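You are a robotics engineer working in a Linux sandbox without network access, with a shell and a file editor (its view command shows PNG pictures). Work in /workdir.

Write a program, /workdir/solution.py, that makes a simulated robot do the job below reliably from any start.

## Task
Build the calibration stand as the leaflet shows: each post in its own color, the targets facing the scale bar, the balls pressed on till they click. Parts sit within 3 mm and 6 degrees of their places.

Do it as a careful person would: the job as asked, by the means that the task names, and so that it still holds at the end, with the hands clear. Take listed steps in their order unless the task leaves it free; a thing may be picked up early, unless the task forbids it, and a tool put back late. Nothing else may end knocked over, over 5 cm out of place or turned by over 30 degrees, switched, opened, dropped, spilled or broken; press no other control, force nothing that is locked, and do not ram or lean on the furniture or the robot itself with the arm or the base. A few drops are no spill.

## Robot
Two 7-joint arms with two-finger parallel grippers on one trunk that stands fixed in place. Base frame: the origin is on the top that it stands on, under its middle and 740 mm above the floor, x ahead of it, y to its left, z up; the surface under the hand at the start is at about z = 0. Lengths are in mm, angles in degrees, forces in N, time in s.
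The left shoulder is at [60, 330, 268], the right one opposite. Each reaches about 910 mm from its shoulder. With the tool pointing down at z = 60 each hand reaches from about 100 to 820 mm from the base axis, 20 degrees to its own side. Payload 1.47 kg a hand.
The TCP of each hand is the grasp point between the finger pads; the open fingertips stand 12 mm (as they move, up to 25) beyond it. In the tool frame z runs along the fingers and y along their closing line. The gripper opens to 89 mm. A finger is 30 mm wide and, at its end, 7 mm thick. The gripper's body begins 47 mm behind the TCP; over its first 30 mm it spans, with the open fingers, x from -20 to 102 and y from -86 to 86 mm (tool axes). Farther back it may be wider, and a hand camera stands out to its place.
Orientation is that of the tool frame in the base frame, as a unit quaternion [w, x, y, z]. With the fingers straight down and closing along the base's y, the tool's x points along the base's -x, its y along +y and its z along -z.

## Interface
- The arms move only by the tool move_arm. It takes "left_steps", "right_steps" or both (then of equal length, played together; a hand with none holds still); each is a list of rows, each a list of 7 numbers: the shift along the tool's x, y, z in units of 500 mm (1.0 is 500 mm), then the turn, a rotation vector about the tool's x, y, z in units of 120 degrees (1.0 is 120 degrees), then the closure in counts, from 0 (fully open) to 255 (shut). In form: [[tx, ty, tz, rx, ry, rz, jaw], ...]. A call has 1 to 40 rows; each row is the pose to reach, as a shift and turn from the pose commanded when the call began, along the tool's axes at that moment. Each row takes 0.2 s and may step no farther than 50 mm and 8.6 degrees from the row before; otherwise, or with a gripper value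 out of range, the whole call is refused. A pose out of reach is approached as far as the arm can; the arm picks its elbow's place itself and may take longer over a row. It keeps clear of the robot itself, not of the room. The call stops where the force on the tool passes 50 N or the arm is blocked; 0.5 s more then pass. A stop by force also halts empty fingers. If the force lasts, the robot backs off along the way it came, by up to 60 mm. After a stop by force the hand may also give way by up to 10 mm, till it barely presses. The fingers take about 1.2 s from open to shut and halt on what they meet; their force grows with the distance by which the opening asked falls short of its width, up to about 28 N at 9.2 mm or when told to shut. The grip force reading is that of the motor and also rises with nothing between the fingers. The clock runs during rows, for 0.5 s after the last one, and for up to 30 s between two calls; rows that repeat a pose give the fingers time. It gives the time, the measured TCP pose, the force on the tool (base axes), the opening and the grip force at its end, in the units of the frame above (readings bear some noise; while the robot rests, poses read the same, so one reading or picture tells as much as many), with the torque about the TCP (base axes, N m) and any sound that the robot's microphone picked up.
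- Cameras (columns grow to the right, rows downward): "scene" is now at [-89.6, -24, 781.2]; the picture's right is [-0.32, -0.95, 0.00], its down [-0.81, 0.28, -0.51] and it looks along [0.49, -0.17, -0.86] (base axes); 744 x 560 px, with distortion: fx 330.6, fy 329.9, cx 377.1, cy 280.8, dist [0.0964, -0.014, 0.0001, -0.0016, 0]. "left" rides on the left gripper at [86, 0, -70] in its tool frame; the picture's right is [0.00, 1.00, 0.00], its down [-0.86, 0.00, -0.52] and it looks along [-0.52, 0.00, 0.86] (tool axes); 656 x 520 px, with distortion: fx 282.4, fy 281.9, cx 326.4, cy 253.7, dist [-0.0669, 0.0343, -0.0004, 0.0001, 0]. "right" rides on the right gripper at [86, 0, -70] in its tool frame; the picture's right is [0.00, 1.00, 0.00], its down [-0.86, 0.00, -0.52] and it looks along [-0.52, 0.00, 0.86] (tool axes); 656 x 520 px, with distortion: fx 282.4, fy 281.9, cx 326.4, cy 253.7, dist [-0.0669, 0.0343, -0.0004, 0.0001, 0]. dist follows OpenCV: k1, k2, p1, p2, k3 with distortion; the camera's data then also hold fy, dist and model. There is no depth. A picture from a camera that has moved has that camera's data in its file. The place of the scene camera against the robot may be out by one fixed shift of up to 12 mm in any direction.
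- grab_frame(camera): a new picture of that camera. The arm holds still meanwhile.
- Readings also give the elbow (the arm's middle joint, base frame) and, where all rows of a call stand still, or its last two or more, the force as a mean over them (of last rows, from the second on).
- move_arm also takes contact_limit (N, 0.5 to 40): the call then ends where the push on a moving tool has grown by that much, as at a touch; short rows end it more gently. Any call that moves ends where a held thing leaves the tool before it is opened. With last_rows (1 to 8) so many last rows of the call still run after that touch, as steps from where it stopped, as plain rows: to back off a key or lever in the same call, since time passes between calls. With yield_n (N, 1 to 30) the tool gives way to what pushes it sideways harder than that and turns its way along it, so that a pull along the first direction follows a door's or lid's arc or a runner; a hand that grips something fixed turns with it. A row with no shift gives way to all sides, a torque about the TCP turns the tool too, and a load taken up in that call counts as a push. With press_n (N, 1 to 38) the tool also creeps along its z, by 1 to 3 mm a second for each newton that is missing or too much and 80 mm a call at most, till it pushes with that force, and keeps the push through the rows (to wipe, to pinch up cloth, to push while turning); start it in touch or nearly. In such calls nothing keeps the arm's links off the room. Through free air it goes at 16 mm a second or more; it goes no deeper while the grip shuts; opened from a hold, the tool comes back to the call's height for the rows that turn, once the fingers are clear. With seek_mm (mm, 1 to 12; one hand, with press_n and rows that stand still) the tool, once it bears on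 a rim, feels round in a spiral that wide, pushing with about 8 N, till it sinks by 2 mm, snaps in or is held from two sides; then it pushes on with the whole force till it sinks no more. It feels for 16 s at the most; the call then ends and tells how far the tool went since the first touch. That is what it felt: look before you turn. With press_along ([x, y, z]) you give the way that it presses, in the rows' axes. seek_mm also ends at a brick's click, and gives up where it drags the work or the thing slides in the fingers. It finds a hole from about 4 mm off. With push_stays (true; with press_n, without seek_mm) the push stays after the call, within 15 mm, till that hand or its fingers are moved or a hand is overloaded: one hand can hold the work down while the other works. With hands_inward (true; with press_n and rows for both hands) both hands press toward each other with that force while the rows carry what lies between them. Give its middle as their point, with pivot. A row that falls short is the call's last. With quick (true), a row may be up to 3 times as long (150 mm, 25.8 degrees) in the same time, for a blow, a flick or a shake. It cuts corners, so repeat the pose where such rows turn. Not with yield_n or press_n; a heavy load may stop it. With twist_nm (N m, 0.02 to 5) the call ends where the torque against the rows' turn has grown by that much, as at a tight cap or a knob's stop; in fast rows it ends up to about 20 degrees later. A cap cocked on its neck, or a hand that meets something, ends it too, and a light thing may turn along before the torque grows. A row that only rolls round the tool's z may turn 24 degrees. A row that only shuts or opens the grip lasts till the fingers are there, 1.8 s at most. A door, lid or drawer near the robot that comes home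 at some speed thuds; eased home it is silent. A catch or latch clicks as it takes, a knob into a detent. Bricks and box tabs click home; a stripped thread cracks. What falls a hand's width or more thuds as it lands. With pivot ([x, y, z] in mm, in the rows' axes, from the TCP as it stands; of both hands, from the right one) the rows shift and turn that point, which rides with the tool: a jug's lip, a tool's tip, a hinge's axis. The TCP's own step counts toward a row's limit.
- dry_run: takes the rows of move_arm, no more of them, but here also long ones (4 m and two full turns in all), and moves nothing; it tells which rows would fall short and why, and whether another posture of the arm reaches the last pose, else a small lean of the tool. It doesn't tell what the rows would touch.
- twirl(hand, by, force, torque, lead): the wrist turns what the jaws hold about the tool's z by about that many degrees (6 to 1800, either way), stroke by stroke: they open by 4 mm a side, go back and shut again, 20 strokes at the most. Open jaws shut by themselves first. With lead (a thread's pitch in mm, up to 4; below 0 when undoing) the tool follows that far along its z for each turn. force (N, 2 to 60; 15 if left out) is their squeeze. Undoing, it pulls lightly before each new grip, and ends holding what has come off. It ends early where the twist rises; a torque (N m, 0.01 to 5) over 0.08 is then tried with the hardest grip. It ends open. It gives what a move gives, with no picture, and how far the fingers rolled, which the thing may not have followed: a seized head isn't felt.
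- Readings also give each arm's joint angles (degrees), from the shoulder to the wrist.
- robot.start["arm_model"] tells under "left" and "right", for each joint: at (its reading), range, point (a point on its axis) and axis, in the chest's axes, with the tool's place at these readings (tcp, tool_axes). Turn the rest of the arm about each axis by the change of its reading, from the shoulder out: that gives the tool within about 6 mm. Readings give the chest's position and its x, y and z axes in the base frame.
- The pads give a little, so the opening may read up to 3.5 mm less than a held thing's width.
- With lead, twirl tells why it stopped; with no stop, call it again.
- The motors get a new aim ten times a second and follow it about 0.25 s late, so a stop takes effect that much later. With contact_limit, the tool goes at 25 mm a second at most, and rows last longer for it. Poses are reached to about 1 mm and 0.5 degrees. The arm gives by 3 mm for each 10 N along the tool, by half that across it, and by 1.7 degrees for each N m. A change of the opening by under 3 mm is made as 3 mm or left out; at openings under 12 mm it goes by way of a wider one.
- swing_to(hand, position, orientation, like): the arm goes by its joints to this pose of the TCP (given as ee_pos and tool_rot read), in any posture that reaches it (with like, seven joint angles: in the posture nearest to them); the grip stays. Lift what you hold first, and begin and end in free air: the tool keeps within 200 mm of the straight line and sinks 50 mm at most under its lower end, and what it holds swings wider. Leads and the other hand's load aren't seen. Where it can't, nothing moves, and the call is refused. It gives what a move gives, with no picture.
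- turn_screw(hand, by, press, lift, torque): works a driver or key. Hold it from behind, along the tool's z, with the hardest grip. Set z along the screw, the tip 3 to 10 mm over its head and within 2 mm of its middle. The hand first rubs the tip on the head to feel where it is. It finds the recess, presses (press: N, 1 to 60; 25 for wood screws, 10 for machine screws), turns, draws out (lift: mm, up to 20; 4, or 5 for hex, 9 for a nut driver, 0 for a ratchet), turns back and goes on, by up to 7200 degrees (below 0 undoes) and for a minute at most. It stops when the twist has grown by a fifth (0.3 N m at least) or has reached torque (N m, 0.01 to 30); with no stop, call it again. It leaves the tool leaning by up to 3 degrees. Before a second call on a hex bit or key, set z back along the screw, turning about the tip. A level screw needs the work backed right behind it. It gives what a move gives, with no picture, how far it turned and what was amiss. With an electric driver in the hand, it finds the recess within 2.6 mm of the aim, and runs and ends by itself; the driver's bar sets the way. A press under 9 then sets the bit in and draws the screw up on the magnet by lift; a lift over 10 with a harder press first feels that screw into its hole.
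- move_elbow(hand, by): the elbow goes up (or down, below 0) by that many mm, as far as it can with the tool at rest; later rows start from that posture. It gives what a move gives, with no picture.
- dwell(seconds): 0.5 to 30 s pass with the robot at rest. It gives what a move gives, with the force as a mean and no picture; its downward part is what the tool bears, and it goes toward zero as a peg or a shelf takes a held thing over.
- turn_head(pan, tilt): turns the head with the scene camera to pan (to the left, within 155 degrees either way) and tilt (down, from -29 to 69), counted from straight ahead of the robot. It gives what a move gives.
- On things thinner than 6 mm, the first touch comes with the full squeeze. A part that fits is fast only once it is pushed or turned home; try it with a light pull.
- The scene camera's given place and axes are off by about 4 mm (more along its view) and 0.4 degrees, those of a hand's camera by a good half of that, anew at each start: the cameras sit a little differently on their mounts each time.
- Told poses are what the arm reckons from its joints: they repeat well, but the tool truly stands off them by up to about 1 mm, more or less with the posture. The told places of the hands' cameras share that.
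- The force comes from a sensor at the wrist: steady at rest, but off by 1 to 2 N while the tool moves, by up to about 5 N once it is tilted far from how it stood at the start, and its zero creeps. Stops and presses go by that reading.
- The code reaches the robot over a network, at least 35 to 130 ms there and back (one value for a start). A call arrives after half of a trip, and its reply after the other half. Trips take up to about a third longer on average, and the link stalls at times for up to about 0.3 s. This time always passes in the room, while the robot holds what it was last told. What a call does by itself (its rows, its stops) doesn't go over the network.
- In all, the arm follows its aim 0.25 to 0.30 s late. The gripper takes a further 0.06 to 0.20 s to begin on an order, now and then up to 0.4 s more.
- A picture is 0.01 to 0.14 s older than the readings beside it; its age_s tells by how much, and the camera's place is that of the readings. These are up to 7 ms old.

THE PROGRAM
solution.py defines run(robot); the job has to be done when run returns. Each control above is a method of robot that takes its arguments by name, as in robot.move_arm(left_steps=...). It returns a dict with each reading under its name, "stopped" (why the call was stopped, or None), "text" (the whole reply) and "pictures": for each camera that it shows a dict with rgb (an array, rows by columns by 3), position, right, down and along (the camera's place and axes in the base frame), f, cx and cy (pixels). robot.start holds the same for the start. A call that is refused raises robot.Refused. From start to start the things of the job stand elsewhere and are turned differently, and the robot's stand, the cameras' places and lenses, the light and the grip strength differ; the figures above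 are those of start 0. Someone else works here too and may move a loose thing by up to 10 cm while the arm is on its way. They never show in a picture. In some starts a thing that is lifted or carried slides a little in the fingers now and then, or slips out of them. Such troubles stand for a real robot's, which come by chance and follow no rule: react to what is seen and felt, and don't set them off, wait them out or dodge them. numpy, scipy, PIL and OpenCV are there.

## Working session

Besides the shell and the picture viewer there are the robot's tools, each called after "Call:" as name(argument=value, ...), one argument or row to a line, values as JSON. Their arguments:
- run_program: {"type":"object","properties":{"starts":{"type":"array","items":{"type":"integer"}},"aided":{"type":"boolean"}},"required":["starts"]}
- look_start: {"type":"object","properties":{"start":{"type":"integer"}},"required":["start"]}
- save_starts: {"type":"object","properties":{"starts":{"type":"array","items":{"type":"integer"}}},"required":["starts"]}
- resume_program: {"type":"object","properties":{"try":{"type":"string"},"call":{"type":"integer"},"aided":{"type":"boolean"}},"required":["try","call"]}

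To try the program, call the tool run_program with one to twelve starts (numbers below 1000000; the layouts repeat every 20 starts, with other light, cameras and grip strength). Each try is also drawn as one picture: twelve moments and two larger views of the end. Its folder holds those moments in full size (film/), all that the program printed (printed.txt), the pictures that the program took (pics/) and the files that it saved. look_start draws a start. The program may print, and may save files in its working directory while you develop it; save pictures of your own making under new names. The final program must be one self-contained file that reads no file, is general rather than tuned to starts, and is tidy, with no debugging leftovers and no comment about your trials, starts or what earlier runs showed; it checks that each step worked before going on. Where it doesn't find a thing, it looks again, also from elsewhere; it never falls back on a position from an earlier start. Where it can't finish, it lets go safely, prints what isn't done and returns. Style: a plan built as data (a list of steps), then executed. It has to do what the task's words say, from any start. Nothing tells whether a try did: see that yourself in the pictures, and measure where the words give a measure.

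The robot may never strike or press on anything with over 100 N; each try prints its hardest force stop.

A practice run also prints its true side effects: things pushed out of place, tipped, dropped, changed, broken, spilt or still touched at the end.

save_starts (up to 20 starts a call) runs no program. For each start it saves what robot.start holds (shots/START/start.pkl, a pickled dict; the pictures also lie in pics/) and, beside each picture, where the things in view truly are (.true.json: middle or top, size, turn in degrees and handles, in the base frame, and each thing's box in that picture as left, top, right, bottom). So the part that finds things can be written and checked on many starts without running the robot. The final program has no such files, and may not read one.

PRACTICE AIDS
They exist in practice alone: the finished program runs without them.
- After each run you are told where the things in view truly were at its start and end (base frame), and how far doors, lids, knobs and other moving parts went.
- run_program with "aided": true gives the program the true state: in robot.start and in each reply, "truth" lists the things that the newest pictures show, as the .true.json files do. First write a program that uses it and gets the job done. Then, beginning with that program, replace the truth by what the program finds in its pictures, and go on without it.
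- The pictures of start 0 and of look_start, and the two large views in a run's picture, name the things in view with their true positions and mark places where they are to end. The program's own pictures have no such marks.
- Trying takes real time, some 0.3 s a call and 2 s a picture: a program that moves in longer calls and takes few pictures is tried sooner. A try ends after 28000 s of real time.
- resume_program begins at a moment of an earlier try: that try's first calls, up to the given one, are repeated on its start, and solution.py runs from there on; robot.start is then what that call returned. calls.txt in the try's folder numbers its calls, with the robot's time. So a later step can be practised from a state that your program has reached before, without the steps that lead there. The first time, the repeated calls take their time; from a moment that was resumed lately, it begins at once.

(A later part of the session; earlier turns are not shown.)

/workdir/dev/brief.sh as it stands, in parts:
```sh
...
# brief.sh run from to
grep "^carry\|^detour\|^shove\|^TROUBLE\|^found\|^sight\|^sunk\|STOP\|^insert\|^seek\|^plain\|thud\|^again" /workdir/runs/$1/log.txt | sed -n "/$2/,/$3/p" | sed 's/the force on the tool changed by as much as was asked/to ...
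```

Call:
run_program(
  starts=[104,105,106,107,108,109,110,111,112,113,114,115],
)

```text
start 104: the program ran to its end; ended at 765 s after 403 calls; force stops 0; side effects: none; picture: runs/024_start104/film.png
truly, at the start (base frame, mm): blue post middle [380.0, 415.0, 64.0], turned -90.0 degrees; red post middle [380.0, 355.0, 49.0], turned -90.0 degrees; yellow post middle [380.0, 295.0, 79.0], turned -90.0 degrees; checkered target middle [310.0, 395.0, 43.0], turned -90.0 degrees; checkered target middle [310.0, 315.0, 43.0], turned -90.0 degrees; scale bar middle [183.0, -52.0, 6.0], turned 3.0 degrees; white ball middle [251.0, -77.0, 17.0], turned -70.0 degrees; white ball middle [359.0, -262.0, 24.0], turned -174.0 degrees; white ball middle [249.0, -116.0, 24.0], turned -57.0 degrees; leaflet middle [554.0, -22.0, 133.0], turned -100.0 degrees; calibration plate middle [325.0, 100.0, 20.0], turned -90.0 degrees; camera lens middle [690.0, 680.0, 40.0], turned -90.0 degrees
truly, at the end (base frame, mm): blue post middle [360.0, 15.0, 73.0], turned -104.0 degrees; red post middle [360.0, 185.0, 58.0], turned -118.0 degrees; yellow post middle [365.0, 100.0, 88.0], turned -76.0 degrees; checkered target middle [317.0, 148.0, 52.0], turned -90.0 degrees; checkered target middle [317.0, 52.0, 52.0], turned -90.0 degrees; scale bar middle [277.0, 100.0, 24.0], turned 90.0 degrees; white ball middle [365.0, 100.0, 172.0], turned -149.0 degrees; white ball middle [360.0, 15.0, 142.0], turned -87.0 degrees; white ball middle [360.0, 185.0, 112.0], turned -106.0 degrees
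Going back over it: the ball won't go in.
The stand is built and checked.

start 105: the program ran to its end; ended at 574 s after 308 calls; force stops 0; side effects: none; picture: runs/024_start105/film.png
truly, at the start (base frame, mm): blue post middle [380.0, 265.0, 64.0], turned -90.0 degrees; red post middle [380.0, 205.0, 49.0], turned -90.0 degrees; yellow post middle [380.0, 145.0, 79.0], turned -90.0 degrees; checkered target middle [310.0, 245.0, 43.0], turned -90.0 degrees; checkered target middle [310.0, 165.0, 43.0], turned -90.0 degrees; scale bar middle [110.0, -151.0, 6.0], turned -163.0 degrees; white ball middle [244.0, -272.0, 24.0], turned -113.0 degrees; white ball middle [470.0, -28.0, 24.0], turned 125.0 degrees; white ball middle [316.0, -224.0, 24.0], turned -170.0 degrees; leaflet middle [655.0, 42.0, 133.0], turned -78.0 degrees; calibration plate middle [325.0, -50.0, 20.0], turned -90.0 degrees; camera lens middle [690.0, 530.0, 40.0], turned -90.0 degrees
truly, at the end (base frame, mm): blue post middle [360.0, -135.0, 73.0], turned -110.0 degrees; red post middle [360.0, 35.0, 58.0], turned -79.0 degrees; yellow post middle [365.0, -50.0, 88.0], turned 13.0 degrees; checkered target middle [317.0, -2.0, 52.0], turned -90.0 degrees; checkered target middle [317.0, -98.0, 52.0], turned -90.0 degrees; scale bar middle [277.0, -50.0, 24.0], turned -90.0 degrees; white ball middle [365.0, -50.0, 172.0], turned -12.0 degrees; white ball middle [360.0, 35.0, 112.0], turned 161.0 degrees; white ball middle [360.0, -135.0, 142.0], turned -152.0 degrees
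The stand is built and checked.

start 106: the program ran to its end; ended at 650 s after 351 calls; force stops 0; side effects: none; picture: runs/024_start106/film.png
truly, at the start (base frame, mm): blue post middle [380.0, 315.0, 64.0], turned -90.0 degrees; red post middle [380.0, 255.0, 49.0], turned -90.0 degrees; yellow post middle [380.0, 195.0, 79.0], turned -90.0 degrees; checkered target middle [310.0, 295.0, 43.0], turned -90.0 degrees; checkered target middle [310.0, 215.0, 43.0], turned -90.0 degrees; scale bar middle [418.0, -392.0, 6.0], turned -94.0 degrees; white ball middle [451.0, -155.0, 24.0], turned 115.0 degrees; white ball middle [470.0, 24.0, 24.0], turned -82.0 degrees; white ball middle [283.0, -218.0, 24.0], turned 161.0 degrees; leaflet middle [637.0, -17.0, 133.0], turned -83.0 degrees; calibration plate middle [325.0, 0.0, 20.0], turned -90.0 degrees; camera lens middle [690.0, 580.0, 40.0], turned -90.0 degrees
truly, at the end (base frame, mm): blue post middle [360.0, -85.0, 73.0], turned -16.0 degrees; red post middle [360.0, 85.0, 58.0], turned -15.0 degrees; yellow post middle [365.0, 0.0, 88.0], turned -10.0 degrees; checkered target middle [317.0, 48.0, 52.0], turned -90.0 degrees; checkered target middle [317.0, -48.0, 52.0], turned -90.0 degrees; scale bar middle [277.0, 0.0, 24.0], turned -90.0 degrees; white ball middle [365.0, 0.0, 172.0], turned 16.0 degrees; white ball middle [360.0, 85.0, 112.0], turned -5.0 degrees; white ball middle [360.0, -85.0, 142.0], turned 155.0 degrees
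Going back over it: the ball slipped out of the fingers.
The stand is built and checked.

start 107: the program ran to its end; ended at 597 s after 342 calls; force stops 0; side effects: none; picture: runs/024_start107/film.png
truly, at the start (base frame, mm): blue post middle [380.0, 415.0, 64.0], turned -90.0 degrees; red post middle [380.0, 355.0, 49.0], turned -90.0 degrees; yellow post middle [380.0, 295.0, 79.0], turned -90.0 degrees; checkered target middle [310.0, 395.0, 43.0], turned -90.0 degrees; checkered target middle [310.0, 315.0, 43.0], turned -90.0 degrees; scale bar middle [252.0, -196.0, 6.0], turned 42.0 degrees; white ball middle [477.0, -91.0, 24.0], turned -162.0 degrees; white ball middle [475.0, -247.0, 24.0], turned 76.0 degrees; white ball middle [348.0, -315.0, 24.0], turned 134.0 degrees; leaflet middle [648.0, 150.0, 133.0], turned -85.0 degrees; calibration plate middle [325.0, 100.0, 20.0], turned -90.0 degrees; camera lens middle [690.0, 680.0, 40.0], turned -90.0 degrees
truly, at the end (base frame, mm): blue post middle [360.0, 15.0, 73.0], turned 180.0 degrees; red post middle [360.0, 185.0, 58.0], turned -37.0 degrees; yellow post middle [365.0, 100.0, 88.0], turned 176.0 degrees; checkered target middle [317.0, 148.0, 52.0], turned -90.0 degrees; checkered target middle [317.0, 52.0, 52.0], turned -90.0 degrees; scale bar middle [277.0, 100.0, 24.0], turned 90.0 degrees; white ball middle [360.0, 185.0, 112.0], turned -45.0 degrees; white ball middle [360.0, 15.0, 142.0], turned 147.0 degrees; white ball middle [365.0, 100.0, 172.0], turned -146.0 degrees
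The stand is built and checked.

start 108: the program ran to its end; ended at 598 s after 320 calls; force stops 0; side effects: none; picture: runs/024_start108/film.png
truly, at the start (base frame, mm): blue post middle [380.0, 365.0, 64.0], turned -90.0 degrees; red post middle [380.0, 305.0, 49.0], turned -90.0 degrees; yellow post middle [380.0, 245.0, 79.0], turned -90.0 degrees; checkered target middle [310.0, 345.0, 43.0], turned -90.0 degrees; checkered target middle [310.0, 265.0, 43.0], turned -90.0 degrees; scale bar middle [119.0, -170.0, 6.0], turned -90.0 degrees; white ball middle [216.0, -305.0, 24.0], turned -75.0 degrees; white ball middle [268.0, -148.0, 24.0], turned 150.0 degrees; white ball middle [495.0, 22.0, 24.0], turned -179.0 degrees; leaflet middle [672.0, 74.0, 133.0], turned -97.0 degrees; calibration plate middle [325.0, 50.0, 20.0], turned -90.0 degrees
truly, at the end (base frame, mm): blue post middle [360.0, -35.0, 73.0], turned 150.0 degrees; red post middle [360.0, 135.0, 58.0], turned -100.0 degrees; yellow post middle [365.0, 50.0, 88.0], turned 105.0 degrees; checkered target middle [317.0, 98.0, 52.0], turned -90.0 degrees; checkered target middle [317.0, 2.0, 52.0], turned -90.0 degrees; scale bar middle [277.0, 50.0, 24.0], turned 90.0 degrees; white ball middle [365.0, 50.0, 172.0], turned 99.0 degrees; white ball middle [360.0, -35.0, 142.0], turned -138.0 degrees; white ball middle [360.0, 135.0, 112.0], turned 120.0 degrees
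The stand is built and checked.

start 109: the program ran to its end; ended at 581 s after 321 calls; force stops 0; side effects: none; picture: runs/024_start109/film.png
truly, at the start (base frame, mm): blue post middle [280.0, 365.0, 64.0], turned -90.0 degrees; red post middle [280.0, 305.0, 49.0], turned -90.0 degrees; yellow post middle [280.0, 245.0, 79.0], turned -90.0 degrees; checkered target middle [210.0, 345.0, 43.0], turned -90.0 degrees; checkered target middle [210.0, 265.0, 43.0], turned -90.0 degrees; scale bar middle [94.0, -158.0, 6.0], turned -80.0 degrees; white ball middle [411.0, -301.0, 24.0], turned 178.0 degrees; white ball middle [186.0, -109.0, 24.0], turned -58.0 degrees; white ball middle [358.0, -58.0, 24.0], turned -168.0 degrees; leaflet middle [564.0, -21.0, 133.0], turned -92.0 degrees; calibration plate middle [225.0, 50.0, 20.0], turned -90.0 degrees
truly, at the end (base frame, mm): blue post middle [260.0, -35.0, 73.0], turned -120.0 degrees; red post middle [260.0, 135.0, 58.0], turned -144.0 degrees; yellow post middle [265.0, 50.0, 88.0], turned -135.0 degrees; checkered target middle [217.0, 2.0, 52.0], turned -90.0 degrees; checkered target middle [217.0, 98.0, 52.0], turned -90.0 degrees; scale bar middle [177.0, 50.0, 24.0], turned 90.0 degrees; white ball middle [265.0, 50.0, 172.0], turned -75.0 degrees; white ball middle [260.0, -35.0, 142.0], turned -84.0 degrees; white ball middle [260.0, 135.0, 112.0], turned 70.0 degrees
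The stand is built and checked.

start 110: the program ran to its end; ended at 564 s after 319 calls; force stops 0; side effects: none; picture: runs/024_start110/film.png
truly, at the start (base frame, mm): blue post middle [330.0, 315.0, 64.0], turned -90.0 degrees; red post middle [330.0, 255.0, 49.0], turned -90.0 degrees; yellow post middle [330.0, 195.0, 79.0], turned -90.0 degrees; checkered target middle [260.0, 295.0, 43.0], turned -90.0 degrees; checkered target middle [260.0, 215.0, 43.0], turned -90.0 degrees; scale bar middle [113.0, -221.0, 6.0], turned -158.0 degrees; white ball middle [442.0, 40.0, 24.0], turned 176.0 degrees; white ball middle [414.0, -171.0, 24.0], turned -1.0 degrees; white ball middle [243.0, -186.0, 24.0], turned 74.0 degrees; leaflet middle [586.0, -53.0, 133.0], turned -90.0 degrees; calibration plate middle [275.0, 0.0, 20.0], turned -90.0 degrees
truly, at the end (base frame, mm): blue post middle [310.0, -85.0, 73.0], turned -165.0 degrees; red post middle [310.0, 85.0, 58.0], turned -121.0 degrees; yellow post middle [315.0, 0.0, 88.0], turned 0.0 degrees; checkered target middle [267.0, 48.0, 52.0], turned -90.0 degrees; checkered target middle [267.0, -48.0, 52.0], turned -90.0 degrees; scale bar middle [227.0, 0.0, 24.0], turned 90.0 degrees; white ball middle [310.0, 85.0, 112.0], turned 11.0 degrees; white ball middle [315.0, 0.0, 172.0], turned 35.0 degrees; white ball middle [310.0, -85.0, 142.0], turned 108.0 degrees
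The stand is built and checked.

start 111: the program ran to its end; ended at 3575 s after 1774 calls; force stops 0; side effects: none; picture: runs/024_start111/film.png
truly, at the start (base frame, mm): blue post middle [330.0, 315.0, 64.0], turned -90.0 degrees; red post middle [330.0, 255.0, 49.0], turned -90.0 degrees; yellow post middle [330.0, 195.0, 79.0], turned -90.0 degrees; checkered target middle [260.0, 295.0, 43.0], turned -90.0 degrees; checkered target middle [260.0, 215.0, 43.0], turned -90.0 degrees; scale bar middle [125.0, -201.0, 6.0], turned -22.0 degrees; white ball middle [324.0, -335.0, 33.0], turned -19.0 degrees; white ball middle [244.0, -328.0, 24.0], turned -150.0 degrees; white ball middle [393.0, -92.0, 24.0], turned -162.0 degrees; leaflet middle [558.0, 53.0, 133.0], turned -83.0 degrees; calibration plate middle [275.0, 0.0, 20.0], turned -90.0 degrees
truly, at the end (base frame, mm): blue post middle [324.0, 64.0, 27.0], turned -143.0 degrees; red post middle [496.0, 394.0, 40.0], turned 122.0 degrees; yellow post middle [378.0, -36.0, 88.0], turned -120.0 degrees; checkered target middle [329.0, 9.0, 52.0], turned -86.0 degrees; checkered target middle [334.0, -87.0, 52.0], turned -86.0 degrees; scale bar middle [291.0, -42.0, 24.0], turned 94.0 degrees; white ball middle [365.0, 9.0, 36.0], turned 35.0 degrees; white ball middle [438.0, -138.0, 17.0], turned -113.0 degrees; white ball middle [496.0, 394.0, 94.0], turned -111.0 degrees
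Going back over it: the ball doesn't seem to sit right.
Going back over it: the ball has turned in the fingers.
Going back over it: the plate has moved.
Going back over it: the blue post is not where it was.
Going back over it: the blue post has shifted in the fingers.
Going back over it: the blue post slipped out of the fingers.
Going back over it: the blue post slipped out of the fingers.
Going back over it: the blue post slipped out of the fingers.
Going back over it: the plate has moved.
Going back over it: the plate has moved.
Going back over it: the blue post doesn't seem to sit right.
Going back over it: the blue post is not in its socket.
Going back over it: the blue post doesn't seem to sit right.
Going back over it: the ball won't go in.
Going back over it: the ball slipped out of the fingers.
Going back over it: the ball has turned in the fingers.
Going back over it: the ball is not where it was.
Going back over it: the ball on the blue post has not clicked.
Going back over it: the ball has turned in the fingers.
Going back over it: the plate has moved.
Going back over it: the blue post is not where it was.
Going back over it: the ball has turned in the fingers.
Going back over it: the ball is not where it was.
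Going back over it: the red post is not in its socket.
Going back over it: the left arm has no clear way.
Going back over it: the red post is not where it was.
Going back over it: the red post doesn't seem to sit right.
Going back over it: the red post doesn't seem to sit right.
Going back over it: the red post is not where it was.
Going back over it: there is no way to take the ball.
Going back over it: the ball has turned in the fingers.
Going back over it: there is no way to take the ball.
Going back over it: there is no way to take the ball.
Going back over it: there is no way to take the ball.
Going back over it: there is no way to take the ball.
Going back over it: there is no way to take the ball.
Going back over it: there is no way to take the ball.
Not done: ball pressed on the red post.
Not done: ball pressed on the blue post.
Not done: ball pressed on the yellow post.
The stand could not be checked as finished.

start 112: the program ran to its end; ended at 603 s after 322 calls; force stops 0; side effects: none; picture: runs/024_start112/film.png
truly, at the start (base frame, mm): blue post middle [280.0, 415.0, 64.0], turned -90.0 degrees; red post middle [280.0, 355.0, 49.0], turned -90.0 degrees; yellow post middle [280.0, 295.0, 79.0], turned -90.0 degrees; checkered target middle [210.0, 395.0, 43.0], turned -90.0 degrees; checkered target middle [210.0, 315.0, 43.0], turned -90.0 degrees; scale bar middle [355.0, 80.0, 6.0], turned 109.0 degrees; white ball middle [368.0, -116.0, 24.0], turned 27.0 degrees; white ball middle [97.0, 22.0, 24.0], turned 20.0 degrees; white ball middle [128.0, -169.0, 24.0], turned 30.0 degrees; leaflet middle [542.0, 102.0, 133.0], turned -94.0 degrees; calibration plate middle [225.0, 100.0, 20.0], turned -90.0 degrees
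truly, at the end (base frame, mm): blue post middle [260.0, 15.0, 73.0], turned -147.0 degrees; red post middle [260.0, 185.0, 58.0], turned -170.0 degrees; yellow post middle [265.0, 100.0, 88.0], turned -120.0 degrees; checkered target middle [217.0, 52.0, 52.0], turned -90.0 degrees; checkered target middle [217.0, 148.0, 52.0], turned -90.0 degrees; scale bar middle [177.0, 100.0, 24.0], turned 90.0 degrees; white ball middle [260.0, 185.0, 112.0], turned -1.0 degrees; white ball middle [265.0, 100.0, 172.0], turned 42.0 degrees; white ball middle [260.0, 15.0, 142.0], turned 26.0 degrees
The stand is built and checked.

start 113: the program ran to its end; ended at 757 s after 411 calls; force stops 0; side effects: none; picture: runs/024_start113/film.png
truly, at the start (base frame, mm): blue post middle [330.0, 415.0, 64.0], turned -90.0 degrees; red post middle [330.0, 355.0, 49.0], turned -90.0 degrees; yellow post middle [330.0, 295.0, 79.0], turned -90.0 degrees; checkered target middle [260.0, 315.0, 43.0], turned -90.0 degrees; scale bar middle [335.0, -313.0, 6.0], turned 173.0 degrees; white ball middle [423.0, 161.0, 24.0], turned 87.0 degrees; white ball middle [149.0, -74.0, 24.0], turned 8.0 degrees; white ball middle [215.0, -65.0, 24.0], turned -84.0 degrees; leaflet middle [588.0, -20.0, 133.0], turned -84.0 degrees; calibration plate middle [275.0, 100.0, 20.0], turned -90.0 degrees; camera lens middle [640.0, 680.0, 40.0], turned -90.0 degrees
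truly, at the end (base frame, mm): blue post middle [310.0, 15.0, 73.0], turned 124.0 degrees; red post middle [310.0, 185.0, 58.0], turned -104.0 degrees; yellow post middle [315.0, 100.0, 88.0], turned 92.0 degrees; checkered target middle [267.0, 148.0, 52.0], turned -90.0 degrees; checkered target middle [267.0, 52.0, 52.0], turned -90.0 degrees; scale bar middle [227.0, 100.0, 24.0], turned -90.0 degrees; white ball middle [310.0, 185.0, 112.0], turned 42.0 degrees; white ball middle [315.0, 100.0, 172.0], turned 43.0 degrees; white ball middle [310.0, 15.0, 142.0], turned 104.0 degrees
Going back over it: the target slipped out of the fingers.
Going back over it: the target slipped out of the fingers.
The stand is built and checked.

start 114: the program ran to its end; ended at 651 s after 356 calls; force stops 0; side effects: none; picture: runs/024_start114/film.png
truly, at the start (base frame, mm): blue post middle [380.0, 315.0, 64.0], turned -90.0 degrees; red post middle [380.0, 255.0, 49.0], turned -90.0 degrees; yellow post middle [380.0, 195.0, 79.0], turned -90.0 degrees; checkered target middle [310.0, 295.0, 43.0], turned -90.0 degrees; checkered target middle [310.0, 215.0, 43.0], turned -90.0 degrees; scale bar middle [321.0, -244.0, 6.0], turned -75.0 degrees; white ball middle [189.0, -301.0, 24.0], turned 29.0 degrees; white ball middle [293.0, -393.0, 24.0], turned 49.0 degrees; white ball middle [532.0, -303.0, 24.0], turned 59.0 degrees; leaflet middle [614.0, 26.0, 133.0], turned -106.0 degrees; calibration plate middle [325.0, 0.0, 20.0], turned -90.0 degrees
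truly, at the end (base frame, mm): blue post middle [360.0, -85.0, 73.0], turned -134.0 degrees; red post middle [360.0, 85.0, 58.0], turned -90.0 degrees; yellow post middle [365.0, 0.0, 88.0], turned -104.0 degrees; checkered target middle [317.0, 48.0, 52.0], turned -90.0 degrees; checkered target middle [317.0, -48.0, 52.0], turned -90.0 degrees; scale bar middle [277.0, 0.0, 24.0], turned -90.0 degrees; white ball middle [365.0, 0.0, 172.0], turned 35.0 degrees; white ball middle [360.0, -85.0, 142.0], turned 108.0 degrees; white ball middle [360.0, 85.0, 112.0], turned 55.0 degrees
Going back over it: the fingers missed the ball.
The stand is built and checked.

start 115: the program ran to its end; ended at 610 s after 336 calls; force stops 0; side effects: none; picture: runs/024_start115/film.png
truly, at the start (base frame, mm): blue post middle [330.0, 265.0, 64.0], turned -90.0 degrees; red post middle [330.0, 205.0, 49.0], turned -90.0 degrees; yellow post middle [330.0, 145.0, 79.0], turned -90.0 degrees; checkered target middle [260.0, 245.0, 43.0], turned -90.0 degrees; checkered target middle [260.0, 165.0, 43.0], turned -90.0 degrees; scale bar middle [331.0, -469.0, 6.0], turned 26.0 degrees; white ball middle [423.0, -32.0, 24.0], turned 87.0 degrees; white ball middle [129.0, -187.0, 24.0], turned 110.0 degrees; white ball middle [396.0, -103.0, 24.0], turned 93.0 degrees; leaflet middle [594.0, -39.0, 133.0], turned -99.0 degrees; calibration plate middle [275.0, -50.0, 20.0], turned -90.0 degrees
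truly, at the end (base frame, mm): blue post middle [310.0, -135.0, 73.0], turned -135.0 degrees; red post middle [310.0, 35.0, 58.0], turned -90.0 degrees; yellow post middle [315.0, -50.0, 88.0], turned -43.0 degrees; checkered target middle [267.0, -2.0, 52.0], turned -90.0 degrees; checkered target middle [267.0, -98.0, 52.0], turned -90.0 degrees; scale bar middle [227.0, -50.0, 24.0], turned 90.0 degrees; white ball middle [310.0, 35.0, 112.0], turned 102.0 degrees; white ball middle [315.0, -50.0, 172.0], turned 93.0 degrees; white ball middle [310.0, -135.0, 142.0], turned 76.0 degrees
Going back over it: the fingers missed the ball.
The stand is built and checked.
```

```bash
cd /workdir; grep -n "^TROUBLE\|^carry\|^detour\|^shove" runs/024_start111/log.txt | sed 's/  */ /g' | cut -c1-150 | head -60
```

```text
128:carry scale bar on its pins left [ 60.8 -174.9 29.3] z[ 0.19 -0.08 -0.98] yaw157.9 [227. -69.1 47.7] z[ 0. 0.2 -0.98] yaw-89.9 7.8 
165:carry target in the right slot, facing the bar left [261.9 214.7 69.5] z[-0.21 0. -0.98] yaw-177.7 [268.8 -47.8 78.2] z[-0.19 -0. -0.98] yaw-179.9
194:carry target in the left slot, facing the bar left [261.9 294.6 69.3] z[-0.21 -0. -0.98] yaw-179.3 [268.5 48.2 78.9] z[-0.2 -0. -0.98] yaw179.9 2.
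224:carry yellow post in its socket left [330.1 194.9 127.8] z[ 0. -0. -1.] yaw180.0 [314.7 0.5 137.2] z[ 0. -0. -1.] yaw150.1 0.3 
253:carry blue post in its socket left [329.6 315.3 97.3] z[-0. 0. -1.] yaw-105.0 [309.9 -84.6 107.3] z[ 0.01 -0. -1. ] yaw150.0 0.6 
285:carry red post in its socket left [329.6 255. 68. ] z[-0. 0. -1.] yaw-135.0 [309.3 85.6 77.3] z[ 0. -0. -1.] yaw165.1 0.6 
312:carry ball pressed on the red post right [393. -91.5 40. ] z[-0. -0. -1.] yaw-0.0 [309.3 85.5 128.3] z[ 0. -0. -1.] yaw139.9 1.3 
353:carry ball pressed on the blue post right [ 323.8 -334.7 48.8] z[-0. -0.01 -1. ] yaw150.0 [309.9 -84.9 158.3] z[-0.01 0.01 -1. ] yaw146.0 1.3 
390:TROUBLE the ball doesn't seem to sit right 
402:carry ball pressed on the blue post right [309.9 -85.5 158.3] z[-0. -0. -1.] yaw-30.0 [309.6 -85.2 158.4] z[ 0. -0. -1.] yaw-60.0 0.2 
415:TROUBLE the ball has turned in the fingers 
435:carry ball pressed on the blue post right [ 246. -327.5 39.9] z[-0.21 0. -0.98] yaw0.0 [311.9 -84.9 158.2] z[-0.21 -0.03 -0.98] yaw7.5 4.0 
452:TROUBLE the plate has moved 
560:carry blue post in its socket right [ 477.8 -310.6 30.3] z[-0.57 0.41 -0.71] yaw144.3 [353.4 -95.7 87.1] z[-0.57 -0.29 -0.77] yaw27.0 9.6 
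567:TROUBLE the blue post is not where it was 
584:carry blue post in its socket right [ 477.8 -310.1 31. ] z[-0.46 0.34 -0.82] yaw-35.9 [ 353.3 -111.6 104.2] z[-0.66 0.39 -0.64] yaw149.3 9.2 
606:TROUBLE the blue post has shifted in the fingers 
610:TROUBLE the blue post slipped out of the fingers 
626:carry blue post in its socket left [ 319.4 -198.8 39.3] z[-0.71 0.05 -0.71] yaw175.8 [ 335.4 -127.2 86.6] z[ 0.11 0.69 -0.71] yaw-98.9 10.2 
640:TROUBLE the blue post slipped out of the fingers 
659:carry blue post in its socket right [ 312.8 -232. 39.3] z[-0.7 0.06 -0.71] yaw-5.0 [317.8 -93.7 87.3] z[ 0.62 -0.27 -0.74] yaw-23.8 10.3 
670:TROUBLE the blue post slipped out of the fingers 
684:carry blue post in its socket right [ 312.8 -232.3 39.3] z[-0.7 0.06 -0.71] yaw-4.9 [318.2 -93.9 87.3] z[ 0.62 -0.27 -0.74] yaw-23.8 10.3 
699:TROUBLE the plate has moved 
780:carry blue post in its socket right [198.3 -76.8 30.3] z[ 0.08 0.7 -0.71] yaw-96.3 [ 357.4 -118.4 66.1] z[-0.54 0.46 -0.71] yaw139.3 19.8 
807:TROUBLE the plate has moved 
888:carry blue post in its socket right [428.2 18.6 31. ] z[-0.19 -0.54 -0.82] yaw-109.0 [ 355.1 -110.8 104.1] z[-0.69 0.32 -0.64] yaw-25.2 10.3 
923:TROUBLE the blue post doesn't seem to sit right 
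941:carry blue post in its socket left [208.7 -36.9 48. ] z[ 0.68 0.2 -0.71] yaw16.4 [ 319.8 -102.7 101.8] z[ 0.86 0.03 -0.52] yaw-178.6 15.6 
974:carry ball pressed on the red post left [320.9 66.1 128.1] z[-0. -0. -1.] yaw165.0 [320.6 65.6 128.6] z[-0. -0. -1.] yaw-74.9 0.4 
998:carry ball pressed on the blue post right [ 419.2 -480.7 40.1] z[ 0.01 0.01 -1. ] yaw120.0 [ 339.5 -102.8 158. ] z[-0. 0. -1.] yaw108.8 0.3 
1020:TROUBLE the blue post is not in its socket 
1049:detour blue post right [ 379.6 -102.1 54.2] z[ 0. 0. -1.] yaw173.1 [ 446.9 -230.8 32.8] z[ 0. 0. -1.] yaw-126.9 blu4 
1081:carry blue post in its socket right [ 444.4 -230.6 31. ] z[-0.34 -0.46 -0.82] yaw-126.8 [ 359.9 -115.5 82. ] z[-0.7 0.42 -0.57] yaw-30.6 12.0 
1116:TROUBLE the blue post doesn't seem to sit right 
1128:carry ball pressed on the blue post right [ 420.9 -480.2 40. ] z[ 0. 0. -1.] yaw-30.0 [ 338.3 -102.7 158.3] z[-0. 0. -1.] yaw122.5 0.4 
1193:TROUBLE the ball won't go in 
1214:carry ball pressed on the blue post right [ 420. -481.4 39.8] z[ 0.01 0.02 -1. ] yaw-15.0 [ 339.4 -103.5 158. ] z[ 0. -0. -1.] yaw125.6 0.4 
1228:TROUBLE the ball slipped out of the fingers 
1242:carry ball pressed on the blue post right [ 339.1 -103.4 157.9] z[-0. -0. -1.] yaw-60.0 [ 339.4 -103.5 158. ] z[-0. 0. -1.] yaw-60.1 0.1 
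1255:TROUBLE the ball has turned in the fingers 
1277:carry ball pressed on the blue post right [ 516.1 -339.6 30.3] z[-0.4 0.41 -0.82] yaw133.7 [335.9 -95.9 156.5] z[ 0.23 -0.49 -0.84] yaw114.7 6.5 
1282:TROUBLE the ball is not where it was 
1298:carry ball pressed on the blue post right [ 312.8 -604.2 30.3] z[ 0.53 0.21 -0.82] yaw21.3 [344.8 -97.1 156.5] z[-0.35 -0.42 -0.84] yaw50.2 6.8 
1343:TROUBLE the ball on the blue post has not clicked 
1355:carry ball pressed on the blue post right [ 341.2 -104.3 157.8] z[ 0. 0. -1.] yaw-45.0 [ 340.9 -105.1 158.1] z[ 0. 0. -1.] yaw-58.7 0.4 
1368:TROUBLE the ball has turned in the fingers 
1387:carry ball pressed on the blue post right [ 499.4 -337.4 30.3] z[-0.24 0.52 -0.82] yaw114.4 [339.9 -96.7 156.6] z[ 0.06 -0.54 -0.84] yaw96.8 6.8 
1405:TROUBLE the plate has moved 
1513:carry blue post in its socket left [ 544. -342.9 30.3] z[ 0.61 -0.36 -0.71] yaw-30.4 [ 371.3 -137.6 67.6] z[ 0.26 0.59 -0.77] yaw-114.2 10.9 
1518:TROUBLE the blue post is not where it was 
1534:carry blue post in its socket left [ 536.7 -338.6 31. ] z[ 0.49 -0.29 -0.82] yaw-30.4 [ 361. -124.3 104.6] z[ 0.76 0.07 -0.64] yaw-174.2 10.1 
1574:carry ball pressed on the red post left [361.4 46.8 128.1] z[ 0.01 -0.02 -1. ] yaw-150.0 [361.9 46.8 128. ] z[ 0. 0. -1.] yaw-105.1 0.4 
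1589:TROUBLE the ball has turned in the fingers 
1652:carry ball pressed on the red post left [ 496.3 -314.1 30. ] z[ 0.3 -0.27 -0.91] yaw-41.7 [364.7 38.4 124.8] z[-0.22 0.66 -0.72] yaw-71.7 7.0 
1661:TROUBLE the ball is not where it was 
1682:carry ball pressed on the red post right [446.7 -37. 37.7] z[-0.14 -0.15 -0.98] yaw-133.7 [357.9 65.3 120.3] z[ 0.18 -0.81 -0.56] yaw102.4 12.0 
1708:TROUBLE the red post is not in its socket 
1765:carry red post in its socket left [502. 399.6 59.2] z[ 0. 0. -1.] yaw105.0 [361.5 46.8 77.8] z[-0. 0. -1.] yaw74.9 0.2 
1772:TROUBLE the left arm has no clear way 
```

View /workdir/runs/024_start111/film.png

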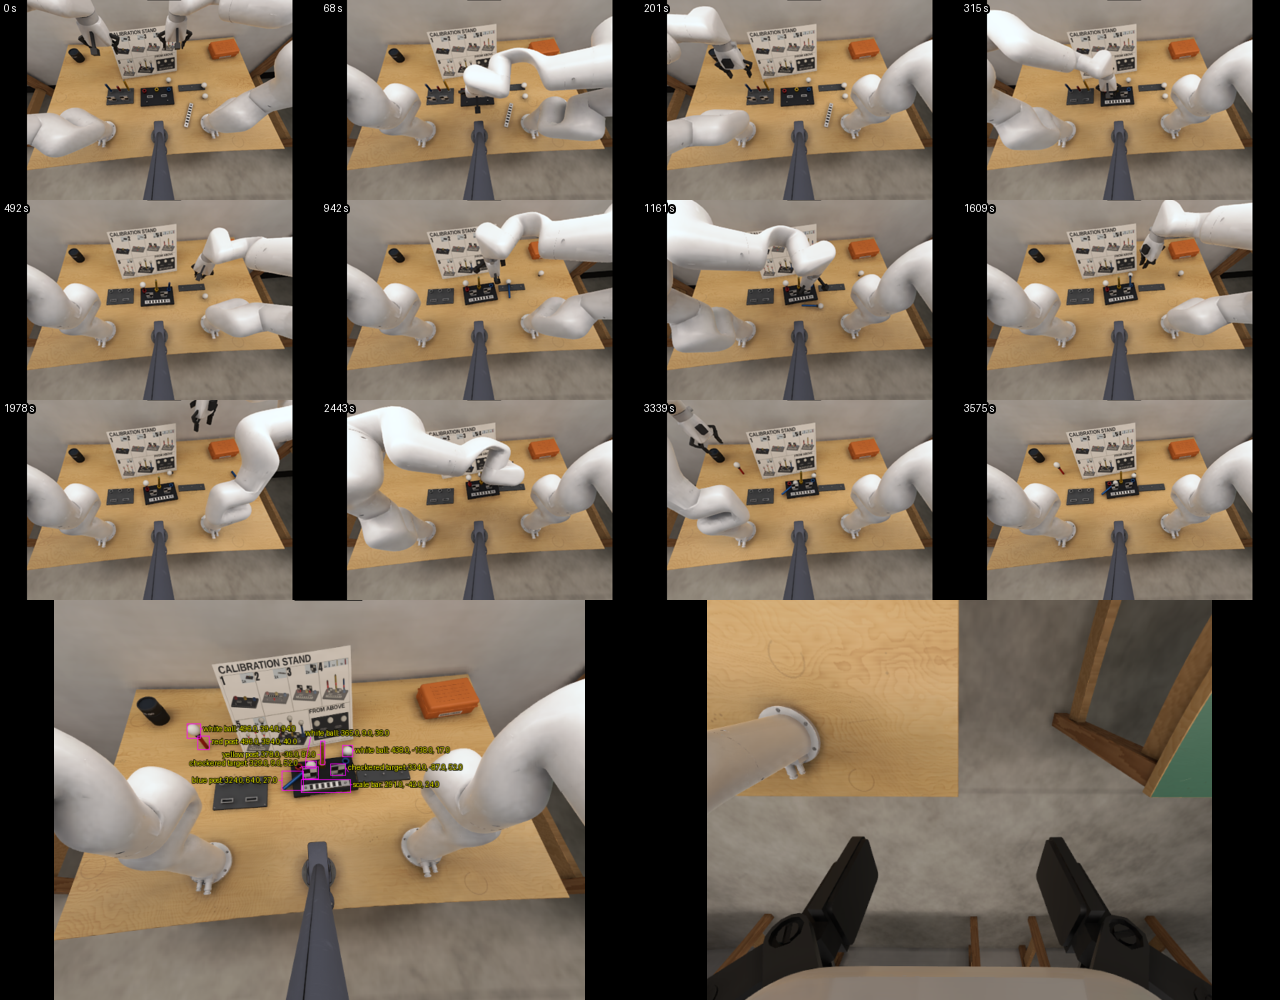

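```bash
cd /workdir && sed -n 312,470p runs/024_start111/log.txt | grep -v "dwell\|^truth" | sed 's/the force on the tool changed by as much as was asked/touch/; s/  */ /g' | cut -c1-190
```

```text
carry ball pressed on the red post right [393. -91.5 40. ] z[-0. -0. -1.] yaw-0.0 [309.3 85.5 128.3] z[ 0. -0. -1.] yaw139.9 1.3 
 [229] t425 move_ r [100.4, -700.1, 399.6] F [-0.7, 0.2, -0.1] op 54.0 
 [230] t428 swing l [484.6, 363.2, 421.9] F [0.4, -1.0, 0.2] op 29.7 off1 
 [231] t430 swing l [98.5, 699.4, 400.0] F [0.6, -0.8, -0.1] op 29.7 off3 
 [233] t434 swing r [435.4, -568.2, 422.4] F [-1.0, 0.1, -0.3] op 54.0 off1 
 [234] t437 swing r [392.0, -91.3, 105.0] F [-0.6, 0.1, -0.2] op 54.0 off6 
 [236] picture right 
sight ball #236 [392.9 -91.7 28.8] z[0. 0. 1.] yaw-49.8 seen 74 share 1.00 moved [-0.1 -0.2 -0. ] [0. 0. 0.]
 [238] t440 move_ r {'contact_limit': 12} [392.6, -92.2, 85.0] F [-0.8, -0.1, -0.2] op 54.0 
 [239] t443 move_ r {'contact_limit': 8} [393.1, -90.6, 39.8] F [-1.2, 0.4, -0.1] op 54.0 
 [240] t445 move_ r [392.8, -91.6, 39.8] F [-0.8, 0.0, 0.0] op 36.7 
 [241] picture right 
sight ball #241 [393. -91.5 28.8] z[-0.01 0. 1. ] yaw-49.7 seen 100 share 0.97 moved [0.1 0.2 0. ] [-0.1 -0.3 0. ]
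 [242] t448 move_ r [392.5, -90.6, 105.3] F [-0.7, 0.3, -0.5] op 36.7 
 [243] t449 swing r [386.5, -78.3, 161.7] F [-0.6, 0.3, -0.5] op 36.7 off4 
 [244] t450 swing r [392.5, -90.9, 225.6] F [-0.4, -0.9, -0.7] op 36.7 off4 
 [245] t452 swing r [378.5, -33.1, 239.1] F [-0.8, 0.1, -0.5] op 36.7 off3 
 [246] t453 swing r [350.8, 28.2, 223.6] F [-0.8, 0.2, -0.2] op 36.7 off3 
 [247] t455 swing r [308.7, 85.2, 187.6] F [-0.7, 0.1, -0.1] op 36.7 off1 
 [249] picture right 
sight plate #249 [274.8 -0.5 0.2] z[-0. 0. 1.] yaw0.0 seen 388 share 0.93 moved [ 0.1 -0.8 -0. ] [ 0. 0. -0.1]
sight ball #249 [309. 84.9 176.6] z[ 0. -0.01 1. ] yaw90.2 seen 101 share 0.95 moved [ 0.3 -0.2 -0.3] [0.6 0.4 0. ]
sight red post #249 [309.6 84.6 18.2] z[-0. 0. 1.] yaw0.0 seen 29 share 0.90 moved [-0.1 0.1 -0. ] [ 0. -0. 0.]
 [250] t459 move_ r {'contact_limit': 6} [309.5, 84.9, 146.5] F [-0.5, 0.3, -0.2] op 36.7 
 [251] picture right 
sight plate #251 [274.6 -0.3 0.2] z[-0. 0. 1.] yaw-0.0 seen 408 share 0.88 moved [-0.1 0.2 -0.1] [ 0. 0. -0.]
sight ball #251 [309.8 84.4 135.1] z[0. 0. 1.] yaw90.2 seen 102 share 0.99 moved [ 0.1 -0.1 -0.1] [ 0.3 0.1 -0. ]
sight red post #251 [309.4 84.8 18.1] z[-0. -0. 1.] yaw-0.0 seen 44 share 1.00 moved [-0.3 0. -0. ] [ 0.1 -0.1 0. ]
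 [252] t462 move_ r {'contact_limit': 6} [308.7, 87.0, 129.4] F [-0.8, -0.1, 0.7] op 36.7 STOP: row 12 : touch 
insert [-0.26 1.76 0.92] [-0.8 -0.1 0.7] 
 [253] t465 move_ r {'press_n': 26} [311.9, 91.6, 122.4] F [-2.5, -2.6, 23.0] op 36.5 heard: snap 
press [ 2.76 6.51 -6.08] [-2.5 -2.6 23. ] True 
 [254] t466 move_ r [308.9, 85.9, 121.6] F [-0.1, 1.9, 18.4] op 36.5 
centre [-2.76 -6.51 0. ] [-0.1 1.9 18.4] 
 [255] t468 move_ r [309.6, 85.6, 121.3] F [-0.3, 1.6, 19.6] op 36.5 
centre [ 0.21 -0.9 0. ] [-0.3 1.6 19.6] 
 [256] t470 move_ r [309.6, 85.7, 121.6] F [-0.9, 0.2, -0.1] op 54.0 
 [257] t472 move_ r [306.7, 81.2, 173.0] F [-1.0, 0.0, -0.3] op 54.0 
 [258] picture right 
sight plate #258 [274.7 0.1 0.2] z[-0. 0. 1.] yaw0.1 seen 396 share 0.87 moved [0.1 0.4 0. ] [0. 0. 0.1]
sight ball #258 [309.8 84.5 116.5] z[ 0.01 -0.02 1. ] yaw90.2 seen 96 share 0.99 moved [-0.3 -0.9 -0.7] [-0.3 1. 0. ]
carry ball pressed on the blue post right [ 323.8 -334.7 48.8] z[-0. -0.01 -1. ] yaw150.0 [309.9 -84.9 158.3] z[-0.01 0.01 -1. ] yaw146.0 1.3 
 [259] t477 swing r [306.0, 80.9, 243.4] F [-1.2, 0.1, -0.5] op 54.0 off6 
 [260] t480 swing r [323.5, -335.0, 113.7] F [-0.7, 0.6, -0.2] op 54.0 off2 
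 [262] picture right 
sight ball #262 [ 323.7 -335. 37.7] z[-0.01 0.02 1. ] yaw169.1 seen 74 share 1.00 moved [-0.1 -0.3 -0.1] [-0. 0. -0.]
 [264] t483 move_ r {'contact_limit': 12} [323.3, -334.9, 94.2] F [-0.9, 0.0, -0.2] op 54.0 
 [265] t486 move_ r {'contact_limit': 8} [323.8, -334.9, 49.0] F [-0.7, 0.4, -0.1] op 54.0 
 [266] t488 move_ r [323.9, -334.9, 49.2] F [-0.9, 0.6, 0.6] op 36.7 
 [267] picture right 
sight ball #267 [ 323.8 -335.2 37.6] z[-0.01 0.02 1. ] yaw168.9 seen 98 share 0.76 moved [ 0.1 -0.2 -0.1] [ 0. 0. -0.1]
 [268] t491 move_ r [323.5, -335.1, 114.3] F [-0.9, 0.1, -0.3] op 36.7 
 [269] t492 swing r [342.1, -278.7, 139.9] F [-0.7, 0.2, -0.5] op 36.7 off1 
 [270] t493 swing r [348.3, -216.6, 165.7] F [-0.4, 0.6, -0.6] op 36.7 off0 
 [271] t494 swing r [337.2, -150.2, 192.7] F [-0.7, 0.2, -0.3] op 36.7 off0 
 [272] t495 swing r [309.0, -84.6, 218.7] F [-0.5, 0.3, -0.3] op 36.7 off0 
 [274] picture right 
sight plate #274 [274.2 0.2 0.3] z[-0. 0. 1.] yaw0.0 seen 396 share 0.87 moved [-0.5 0.1 0.1] [ 0. 0. -0.1]
sight ball #274 [309. -84.9 206.8] z[ 0.03 -0.03 1. ] yaw165.1 seen 101 share 1.00 moved [ 0.2 -0.1 -0.2] [ 1.5 1.7 -0. ]
sight blue post #274 [309.1 -84.8 18.3] z[0. 0. 1.] yaw0.0 seen 51 share 0.92 moved [-0. 0. -0.] [-0.1 0. -0. ]
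 [275] t499 move_ r {'contact_limit': 6} [309.4, -84.7, 177.4] F [-0.8, 0.4, -0.6] op 36.7 
 [276] picture right 
sight plate #276 [275. -0.3 0.2] z[-0. 0. 1.] yaw-0.0 seen 448 share 0.83 moved [ 0.8 -0.5 -0. ] [ 0. 0. -0.]
sight ball #276 [309.9 -85.3 165.6] z[-0. -0. 1.] yaw165.1 seen 98 share 1.00 moved [ 0. -0. -0.] [ 0.1 0.2 -0. ]
sight blue post #276 [309.9 -85.3 18.3] z[-0. 0. 1.] yaw-0.0 seen 67 share 0.99 moved [-0.1 0.1 -0. ] [-0. -0. 0.]
 [277] t502 move_ r {'contact_limit': 6} [310.3, -83.3, 159.7] F [-0.8, 0.0, 0.7] op 36.7 STOP: row 12 : touch 
insert [0.91 1.3 0.59] [-0.8 0. 0.7] 
 [278] t505 move_ r {'press_n': 26} [314.1, -78.8, 152.9] F [-1.4, -0.7, 23.0] op 36.5 heard: snap 
press [ 4.86 6.06 -6.2 ] [-1.4 -0.7 23. ] True 
 [279] t506 move_ r [309.8, -84.8, 151.5] F [0.3, 1.2, 20.5] op 36.5 
centre [-4.86 -6.06 0. ] [ 0.3 1.2 20.5] 
 [280] t508 move_ r [309.8, -84.8, 151.5] F [0.4, 1.4, 20.3] op 36.5 
centre [-0.57 -0.1 0. ] [ 0.4 1.4 20.3] 
 [281] t510 move_ r [309.7, -84.7, 151.7] F [-0.5, 0.4, 0.1] op 54.0 
 [282] t512 move_ r [305.8, -88.7, 204.1] F [-1.1, 0.8, 0.0] op 54.0 
 [283] picture right 
sight plate #283 [274.7 -0.2 0.3] z[-0. 0. 1.] yaw-0.0 seen 409 share 0.83 moved [-0.3 0.1 0. ] [0. 0. 0.]
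sight ball #283 [311.3 -86.6 145.1] z[-0.02 -0.01 1. ] yaw165.1 seen 85 share 0.92 moved [ 0.8 -1.5 -2.1] [-0.8 -0.2 -0. ]
TROUBLE the ball doesn't seem to sit right 
 [284] t514 move_ r [305.7, -88.7, 204.0] F [-0.7, 0.5, -0.2] op 64.0 
 [285] t517 move_ r {'contact_limit': 15} [305.4, -88.1, 269.3] F [-0.8, 0.4, -0.2] op 64.0 
 [286] t519 swing r [230.2, -85.0, 213.7] F [-1.2, 0.4, 0.2] op 64.0 off1 
 [288] t522 move_ r [230.1, -85.0, 213.8] F [-0.5, 0.4, -0.2] op 88.8 
 [289] picture right 
 [290] t527 swing r [379.6, -125.5, 213.8] F [-0.6, 0.8, 0.0] op 88.8 off4 
 [292] picture right 
leads ball [289, 292] (array([310., -85., 147.]), 638) (array([310., -85., 147.]), 567) (array([76., 46., 18.]), 95) (array([80., 55., 19.]), 94) (array([124., 54., 18.]), 94) (array([105., 
find 11 ball [289, 292] [309.61 -85.16 147.32] 40 
 candidate ball [309.9 -85.5 147.3] z[-0. 0. 1.] yaw-0.0 seen 163 share 0.96 521 0.93 1.2 
found ball [309.9 -85.5 147.3] z[-0. 0. 1.] yaw-0.0 seen 163 share 0.96 
carry ball pressed on the blue post right [309.9 -85.5 158.3] z[-0. -0. -1.] yaw-30.0 [309.6 -85.2 158.4] z[ 0. -0. -1.] yaw-60.0 0.2 
 [293] t533 move_ r [379.4, -125.3, 213.9] F [-0.6, 0.6, -0.2] op 54.0 
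 [294] t534 swing r [309.4, -86.1, 223.2] F [-0.7, 0.3, -0.4] op 54.0 off2 
 [296] picture right 
sight ball #296 [310. -85.4 147.2] z[-0. 0. 1.] yaw-0.0 seen 54 share 1.00 moved [ 0.1 0.2 -0. ] [ 0. -0. 0.]
 [298] t538 move_ r {'contact_limit': 12} [309.6, -85.0, 204.0] F [-0.6, 0.5, 0.0] op 54.0 
 [299] t541 move_ r {'contact_limit': 8} [310.0, -85.0, 158.1] F [-0.8, 0.3, 0.1] op 54.0 
 [300] t542 move_ r [310.1, -84.9, 158.2] F [-0.7, 0.3, 0.3] op 36.7 
 [301] picture right 
sight ball #301 [310.3 -85.1 147. ] z[-0. 0. 1.] yaw-0.0 seen 88 share 0.94 moved [ 0.3 0.3 -0.2] [-0.1 -0.1 0. ]
 [302] t545 move_ r {'press_n': 26} [314.8, -80.2, 152.0] F [-1.2, 0.7, 22.4] op 36.5 
press [ 5.63 4.95 -6.52] [-1.2 0.7 22.4] False 
 [303] t548 move_ r {'press_n': 36} [312.9, -82.6, 119.0] F [-6.9, -6.7, 36.7] op 30.8 
TROUBLE the ball has turned in the fingers 
 [304] t550 move_ r {'contact_limit': 10} [310.8, -84.5, 131.4] F [2.5, 2.5, -0.2] op 30.8 
 [305] t551 swing r [366.0, -119.4, 126.7] F [-6.2, 4.9, -0.5] op 30.8 off3 
 [306] t552 swing r [422.6, -173.1, 122.8] F [-0.6, 0.2, -0.5] op 32.1 off5 
 [307] t554 swing r [468.1, -239.4, 116.6] F [-0.7, 0.5, -0.4] op 32.1 off7 
 [308] t555 swing r [499.6, -319.6, 108.1] F [-0.4, 0.6, -0.1] op 32.1 off8 
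 [310] t559 move_ r {'contact_limit': 5} [500.2, -319.4, 86.1] F [-0.7, 0.0, 0.8] op 32.1 STOP: row 8 : touch 
 [311] t560 move_ r [499.1, -319.1, 86.2] F [-0.6, 0.3, -0.3] op 54.0 
 [312] t562 move_ r [499.3, -319.4, 151.3] F [-0.7, 0.5, -0.2] op 54.0 
 [313] picture right 
sight ball #313 [ 504.2 -315.3 29. ] z[-0. -0. 1.] yaw0.1 seen 64 share 0.23 moved [ 3.6 4.2 -0. ] [ 0. -0. 0.]
 [314] t566 swing r [430.9, -358.9, 214.3] F [-0.7, 0.3, -0.3] op 54.0 off1 
 [316] t569 move_ r [431.2, -359.0, 214.4] F [-0.8, 0.1, 0.0] op 88.8 
 [317] picture right 
 [318] t572 swing r [540.0, -388.2, 214.1] F [-0.5, 0.6, -0.3] op 88.8 off0 
 [320] picture right 
leads ball [317, 320] (array([ 512., -339., 28.]), 392) (array([ 513., -340., 28.]), 389) (array([ 513., -337., 22.]), 362) (array([ 512., -335., 23.]), 354) (array([ 511., -337., 24.]), 354
find 12 ball [320, 317] [ 512.36 -339.35 28.13] 40 
 candidate ball [ 512.2 -335.5 18.9] z[ 0.64 -0.67 0.37] yaw124.2 seen 109 share 0.85 551 0.96 1.0 
found ball [ 512.2 -335.5 18.9] z[ 0.64 -0.67 0.37] yaw124.2 seen 109 share 0.85 
carry ball pressed on the blue post right [ 246. -327.5 39.9] z[-0.21 0. -0.98] yaw0.0 [311.9 -84.9 158.2] z[-0.21 -0.03 -0.98] yaw7.5 4.0 
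 [321] t583 move_ r [539.7, -388.1, 213.9] F [-0.5, 0.3, -0.2] op 54.0 
 [322] t586 swing r [245.5, -327.0, 105.3] F [-0.6, 0.6, -0.2] op 54.0 off0 
 [324] picture right 
sight ball #324 [ 243.4 -327.8 29. ] z[-0. -0. 1.] yaw37.2 seen 98 share 1.00 moved [-0.3 -0.3 -0. ] [ 0. -0.1 -0.3]
 [326] t589 move_ r {'contact_limit': 12} [245.3, -327.8, 85.3] F [-0.6, 0.6, -0.5] op 54.0 
 [327] t592 move_ r {'contact_limit': 8} [246.4, -328.1, 39.9] F [-0.5, 0.4, -0.4] op 54.0 
 [328] t594 move_ r [246.6, -328.0, 40.0] F [-1.3, 0.4, 2.8] op 37.3 
 [329] picture right 
sight ball #329 [ 243.8 -327.9 28.8] z[-0.01 0. 1. ] yaw37.1 seen 112 share 0.95 moved [ 0.4 -0.2 -0.2] [-0.2 -0.2 -0.2]
 [330] t597 move_ r [246.0, -328.3, 104.1] F [-0.3, 0.4, -0.7] op 37.3 
 [331] t598 swing r [282.1, -281.7, 137.2] F [-0.6, 0.6, -1.2] op 37.5 off1 
 [332] t599 swing r [307.4, -224.1, 167.5] F [-0.4, 0.1, -0.4] op 37.5 off1 
 [333] t600 swing r [318.2, -157.2, 194.2] F [-0.4, 0.4, -1.0] op 37.3 off0 
 [334] t602 swing r [311.9, -84.3, 218.7] F [-0.1, 0.6, -0.8] op 37.3 off1 
 [336] picture right 
sight plate #336 [276.9 -0.5 0.2] z[-0. 0. 1.] yaw-0.3 seen 273 share 0.19 moved [ 2.2 -0.3 -0. ] [-0. 0. -0.3]
TROUBLE the plate has moved 
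 [337] t605 move_ r {'contact_limit': 10} [312.3, -85.0, 248.2] F [-0.2, 0.2, -0.6] op 37.3 
 [338] t607 swing r [373.0, -138.8, 217.7] F [-0.4, 0.0, -0.9] op 37.3 off0 
 [339] t608 swing r [417.6, -209.8, 188.3] F [0.0, 0.7, -0.7] op 37.3 off0 
 [340] t609 swing r [443.5, -295.8, 159.3] F [-0.4, 0.5, -0.5] op 37.3 off0 
 [341] t611 swing r [445.2, -388.0, 132.3] F [-0.1, 0.1, -0.5] op 37.3 off7 
 [342] t612 swing r [418.3, -481.8, 105.2] F [-0.7, 0.4, -0.3] op 37.3 off4 
 [344] t618 move_ r {'contact_limit': 5} [418.3, -482.9, 39.5] F [-0.1, 0.3, -0.2] op 37.3 
 [345] t620 move_ r [418.3, -482.9, 39.5] F [-0.2, 0.5, -0.3] op 53.7 
 [346] t622 move_ r [417.9, -482.7, 104.3] F [-0.5, 0.2, -0.2] op 53.7 
 [347] picture right 
sight ball #347 [ 419.9 -480.7 28.9] z[0. 0. 1.] yaw-89.9 seen 98 share 1.00 moved [-0.2 0. -0.1] [-0.1 0. -0. ]
 [348] t624 swing r [417.4, -483.6, 139.8] F [-0.5, 0.0, -0.2] op 53.7 off1 
 [349] t626 swing r [343.6, 39.5, 213.5] F [-0.2, 0.3, -0.4] op 53.7 off2 
 [351] t629 move_ r [343.6, 39.4, 213.4] F [-0.3, 0.6, -0.2] op 88.8 
 [352] picture right 
 [353] t633 swing r [314.5, -69.5, 213.9] F [-0.6, 0.2, -0.3] op 88.8 off2 
 [355] picture right 
leads plate [352, 355] (array([296., -23., 10.]), 7319) (array([296., -60., 10.]), 1778) (array([275., -0., 10.]), 407) 
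```

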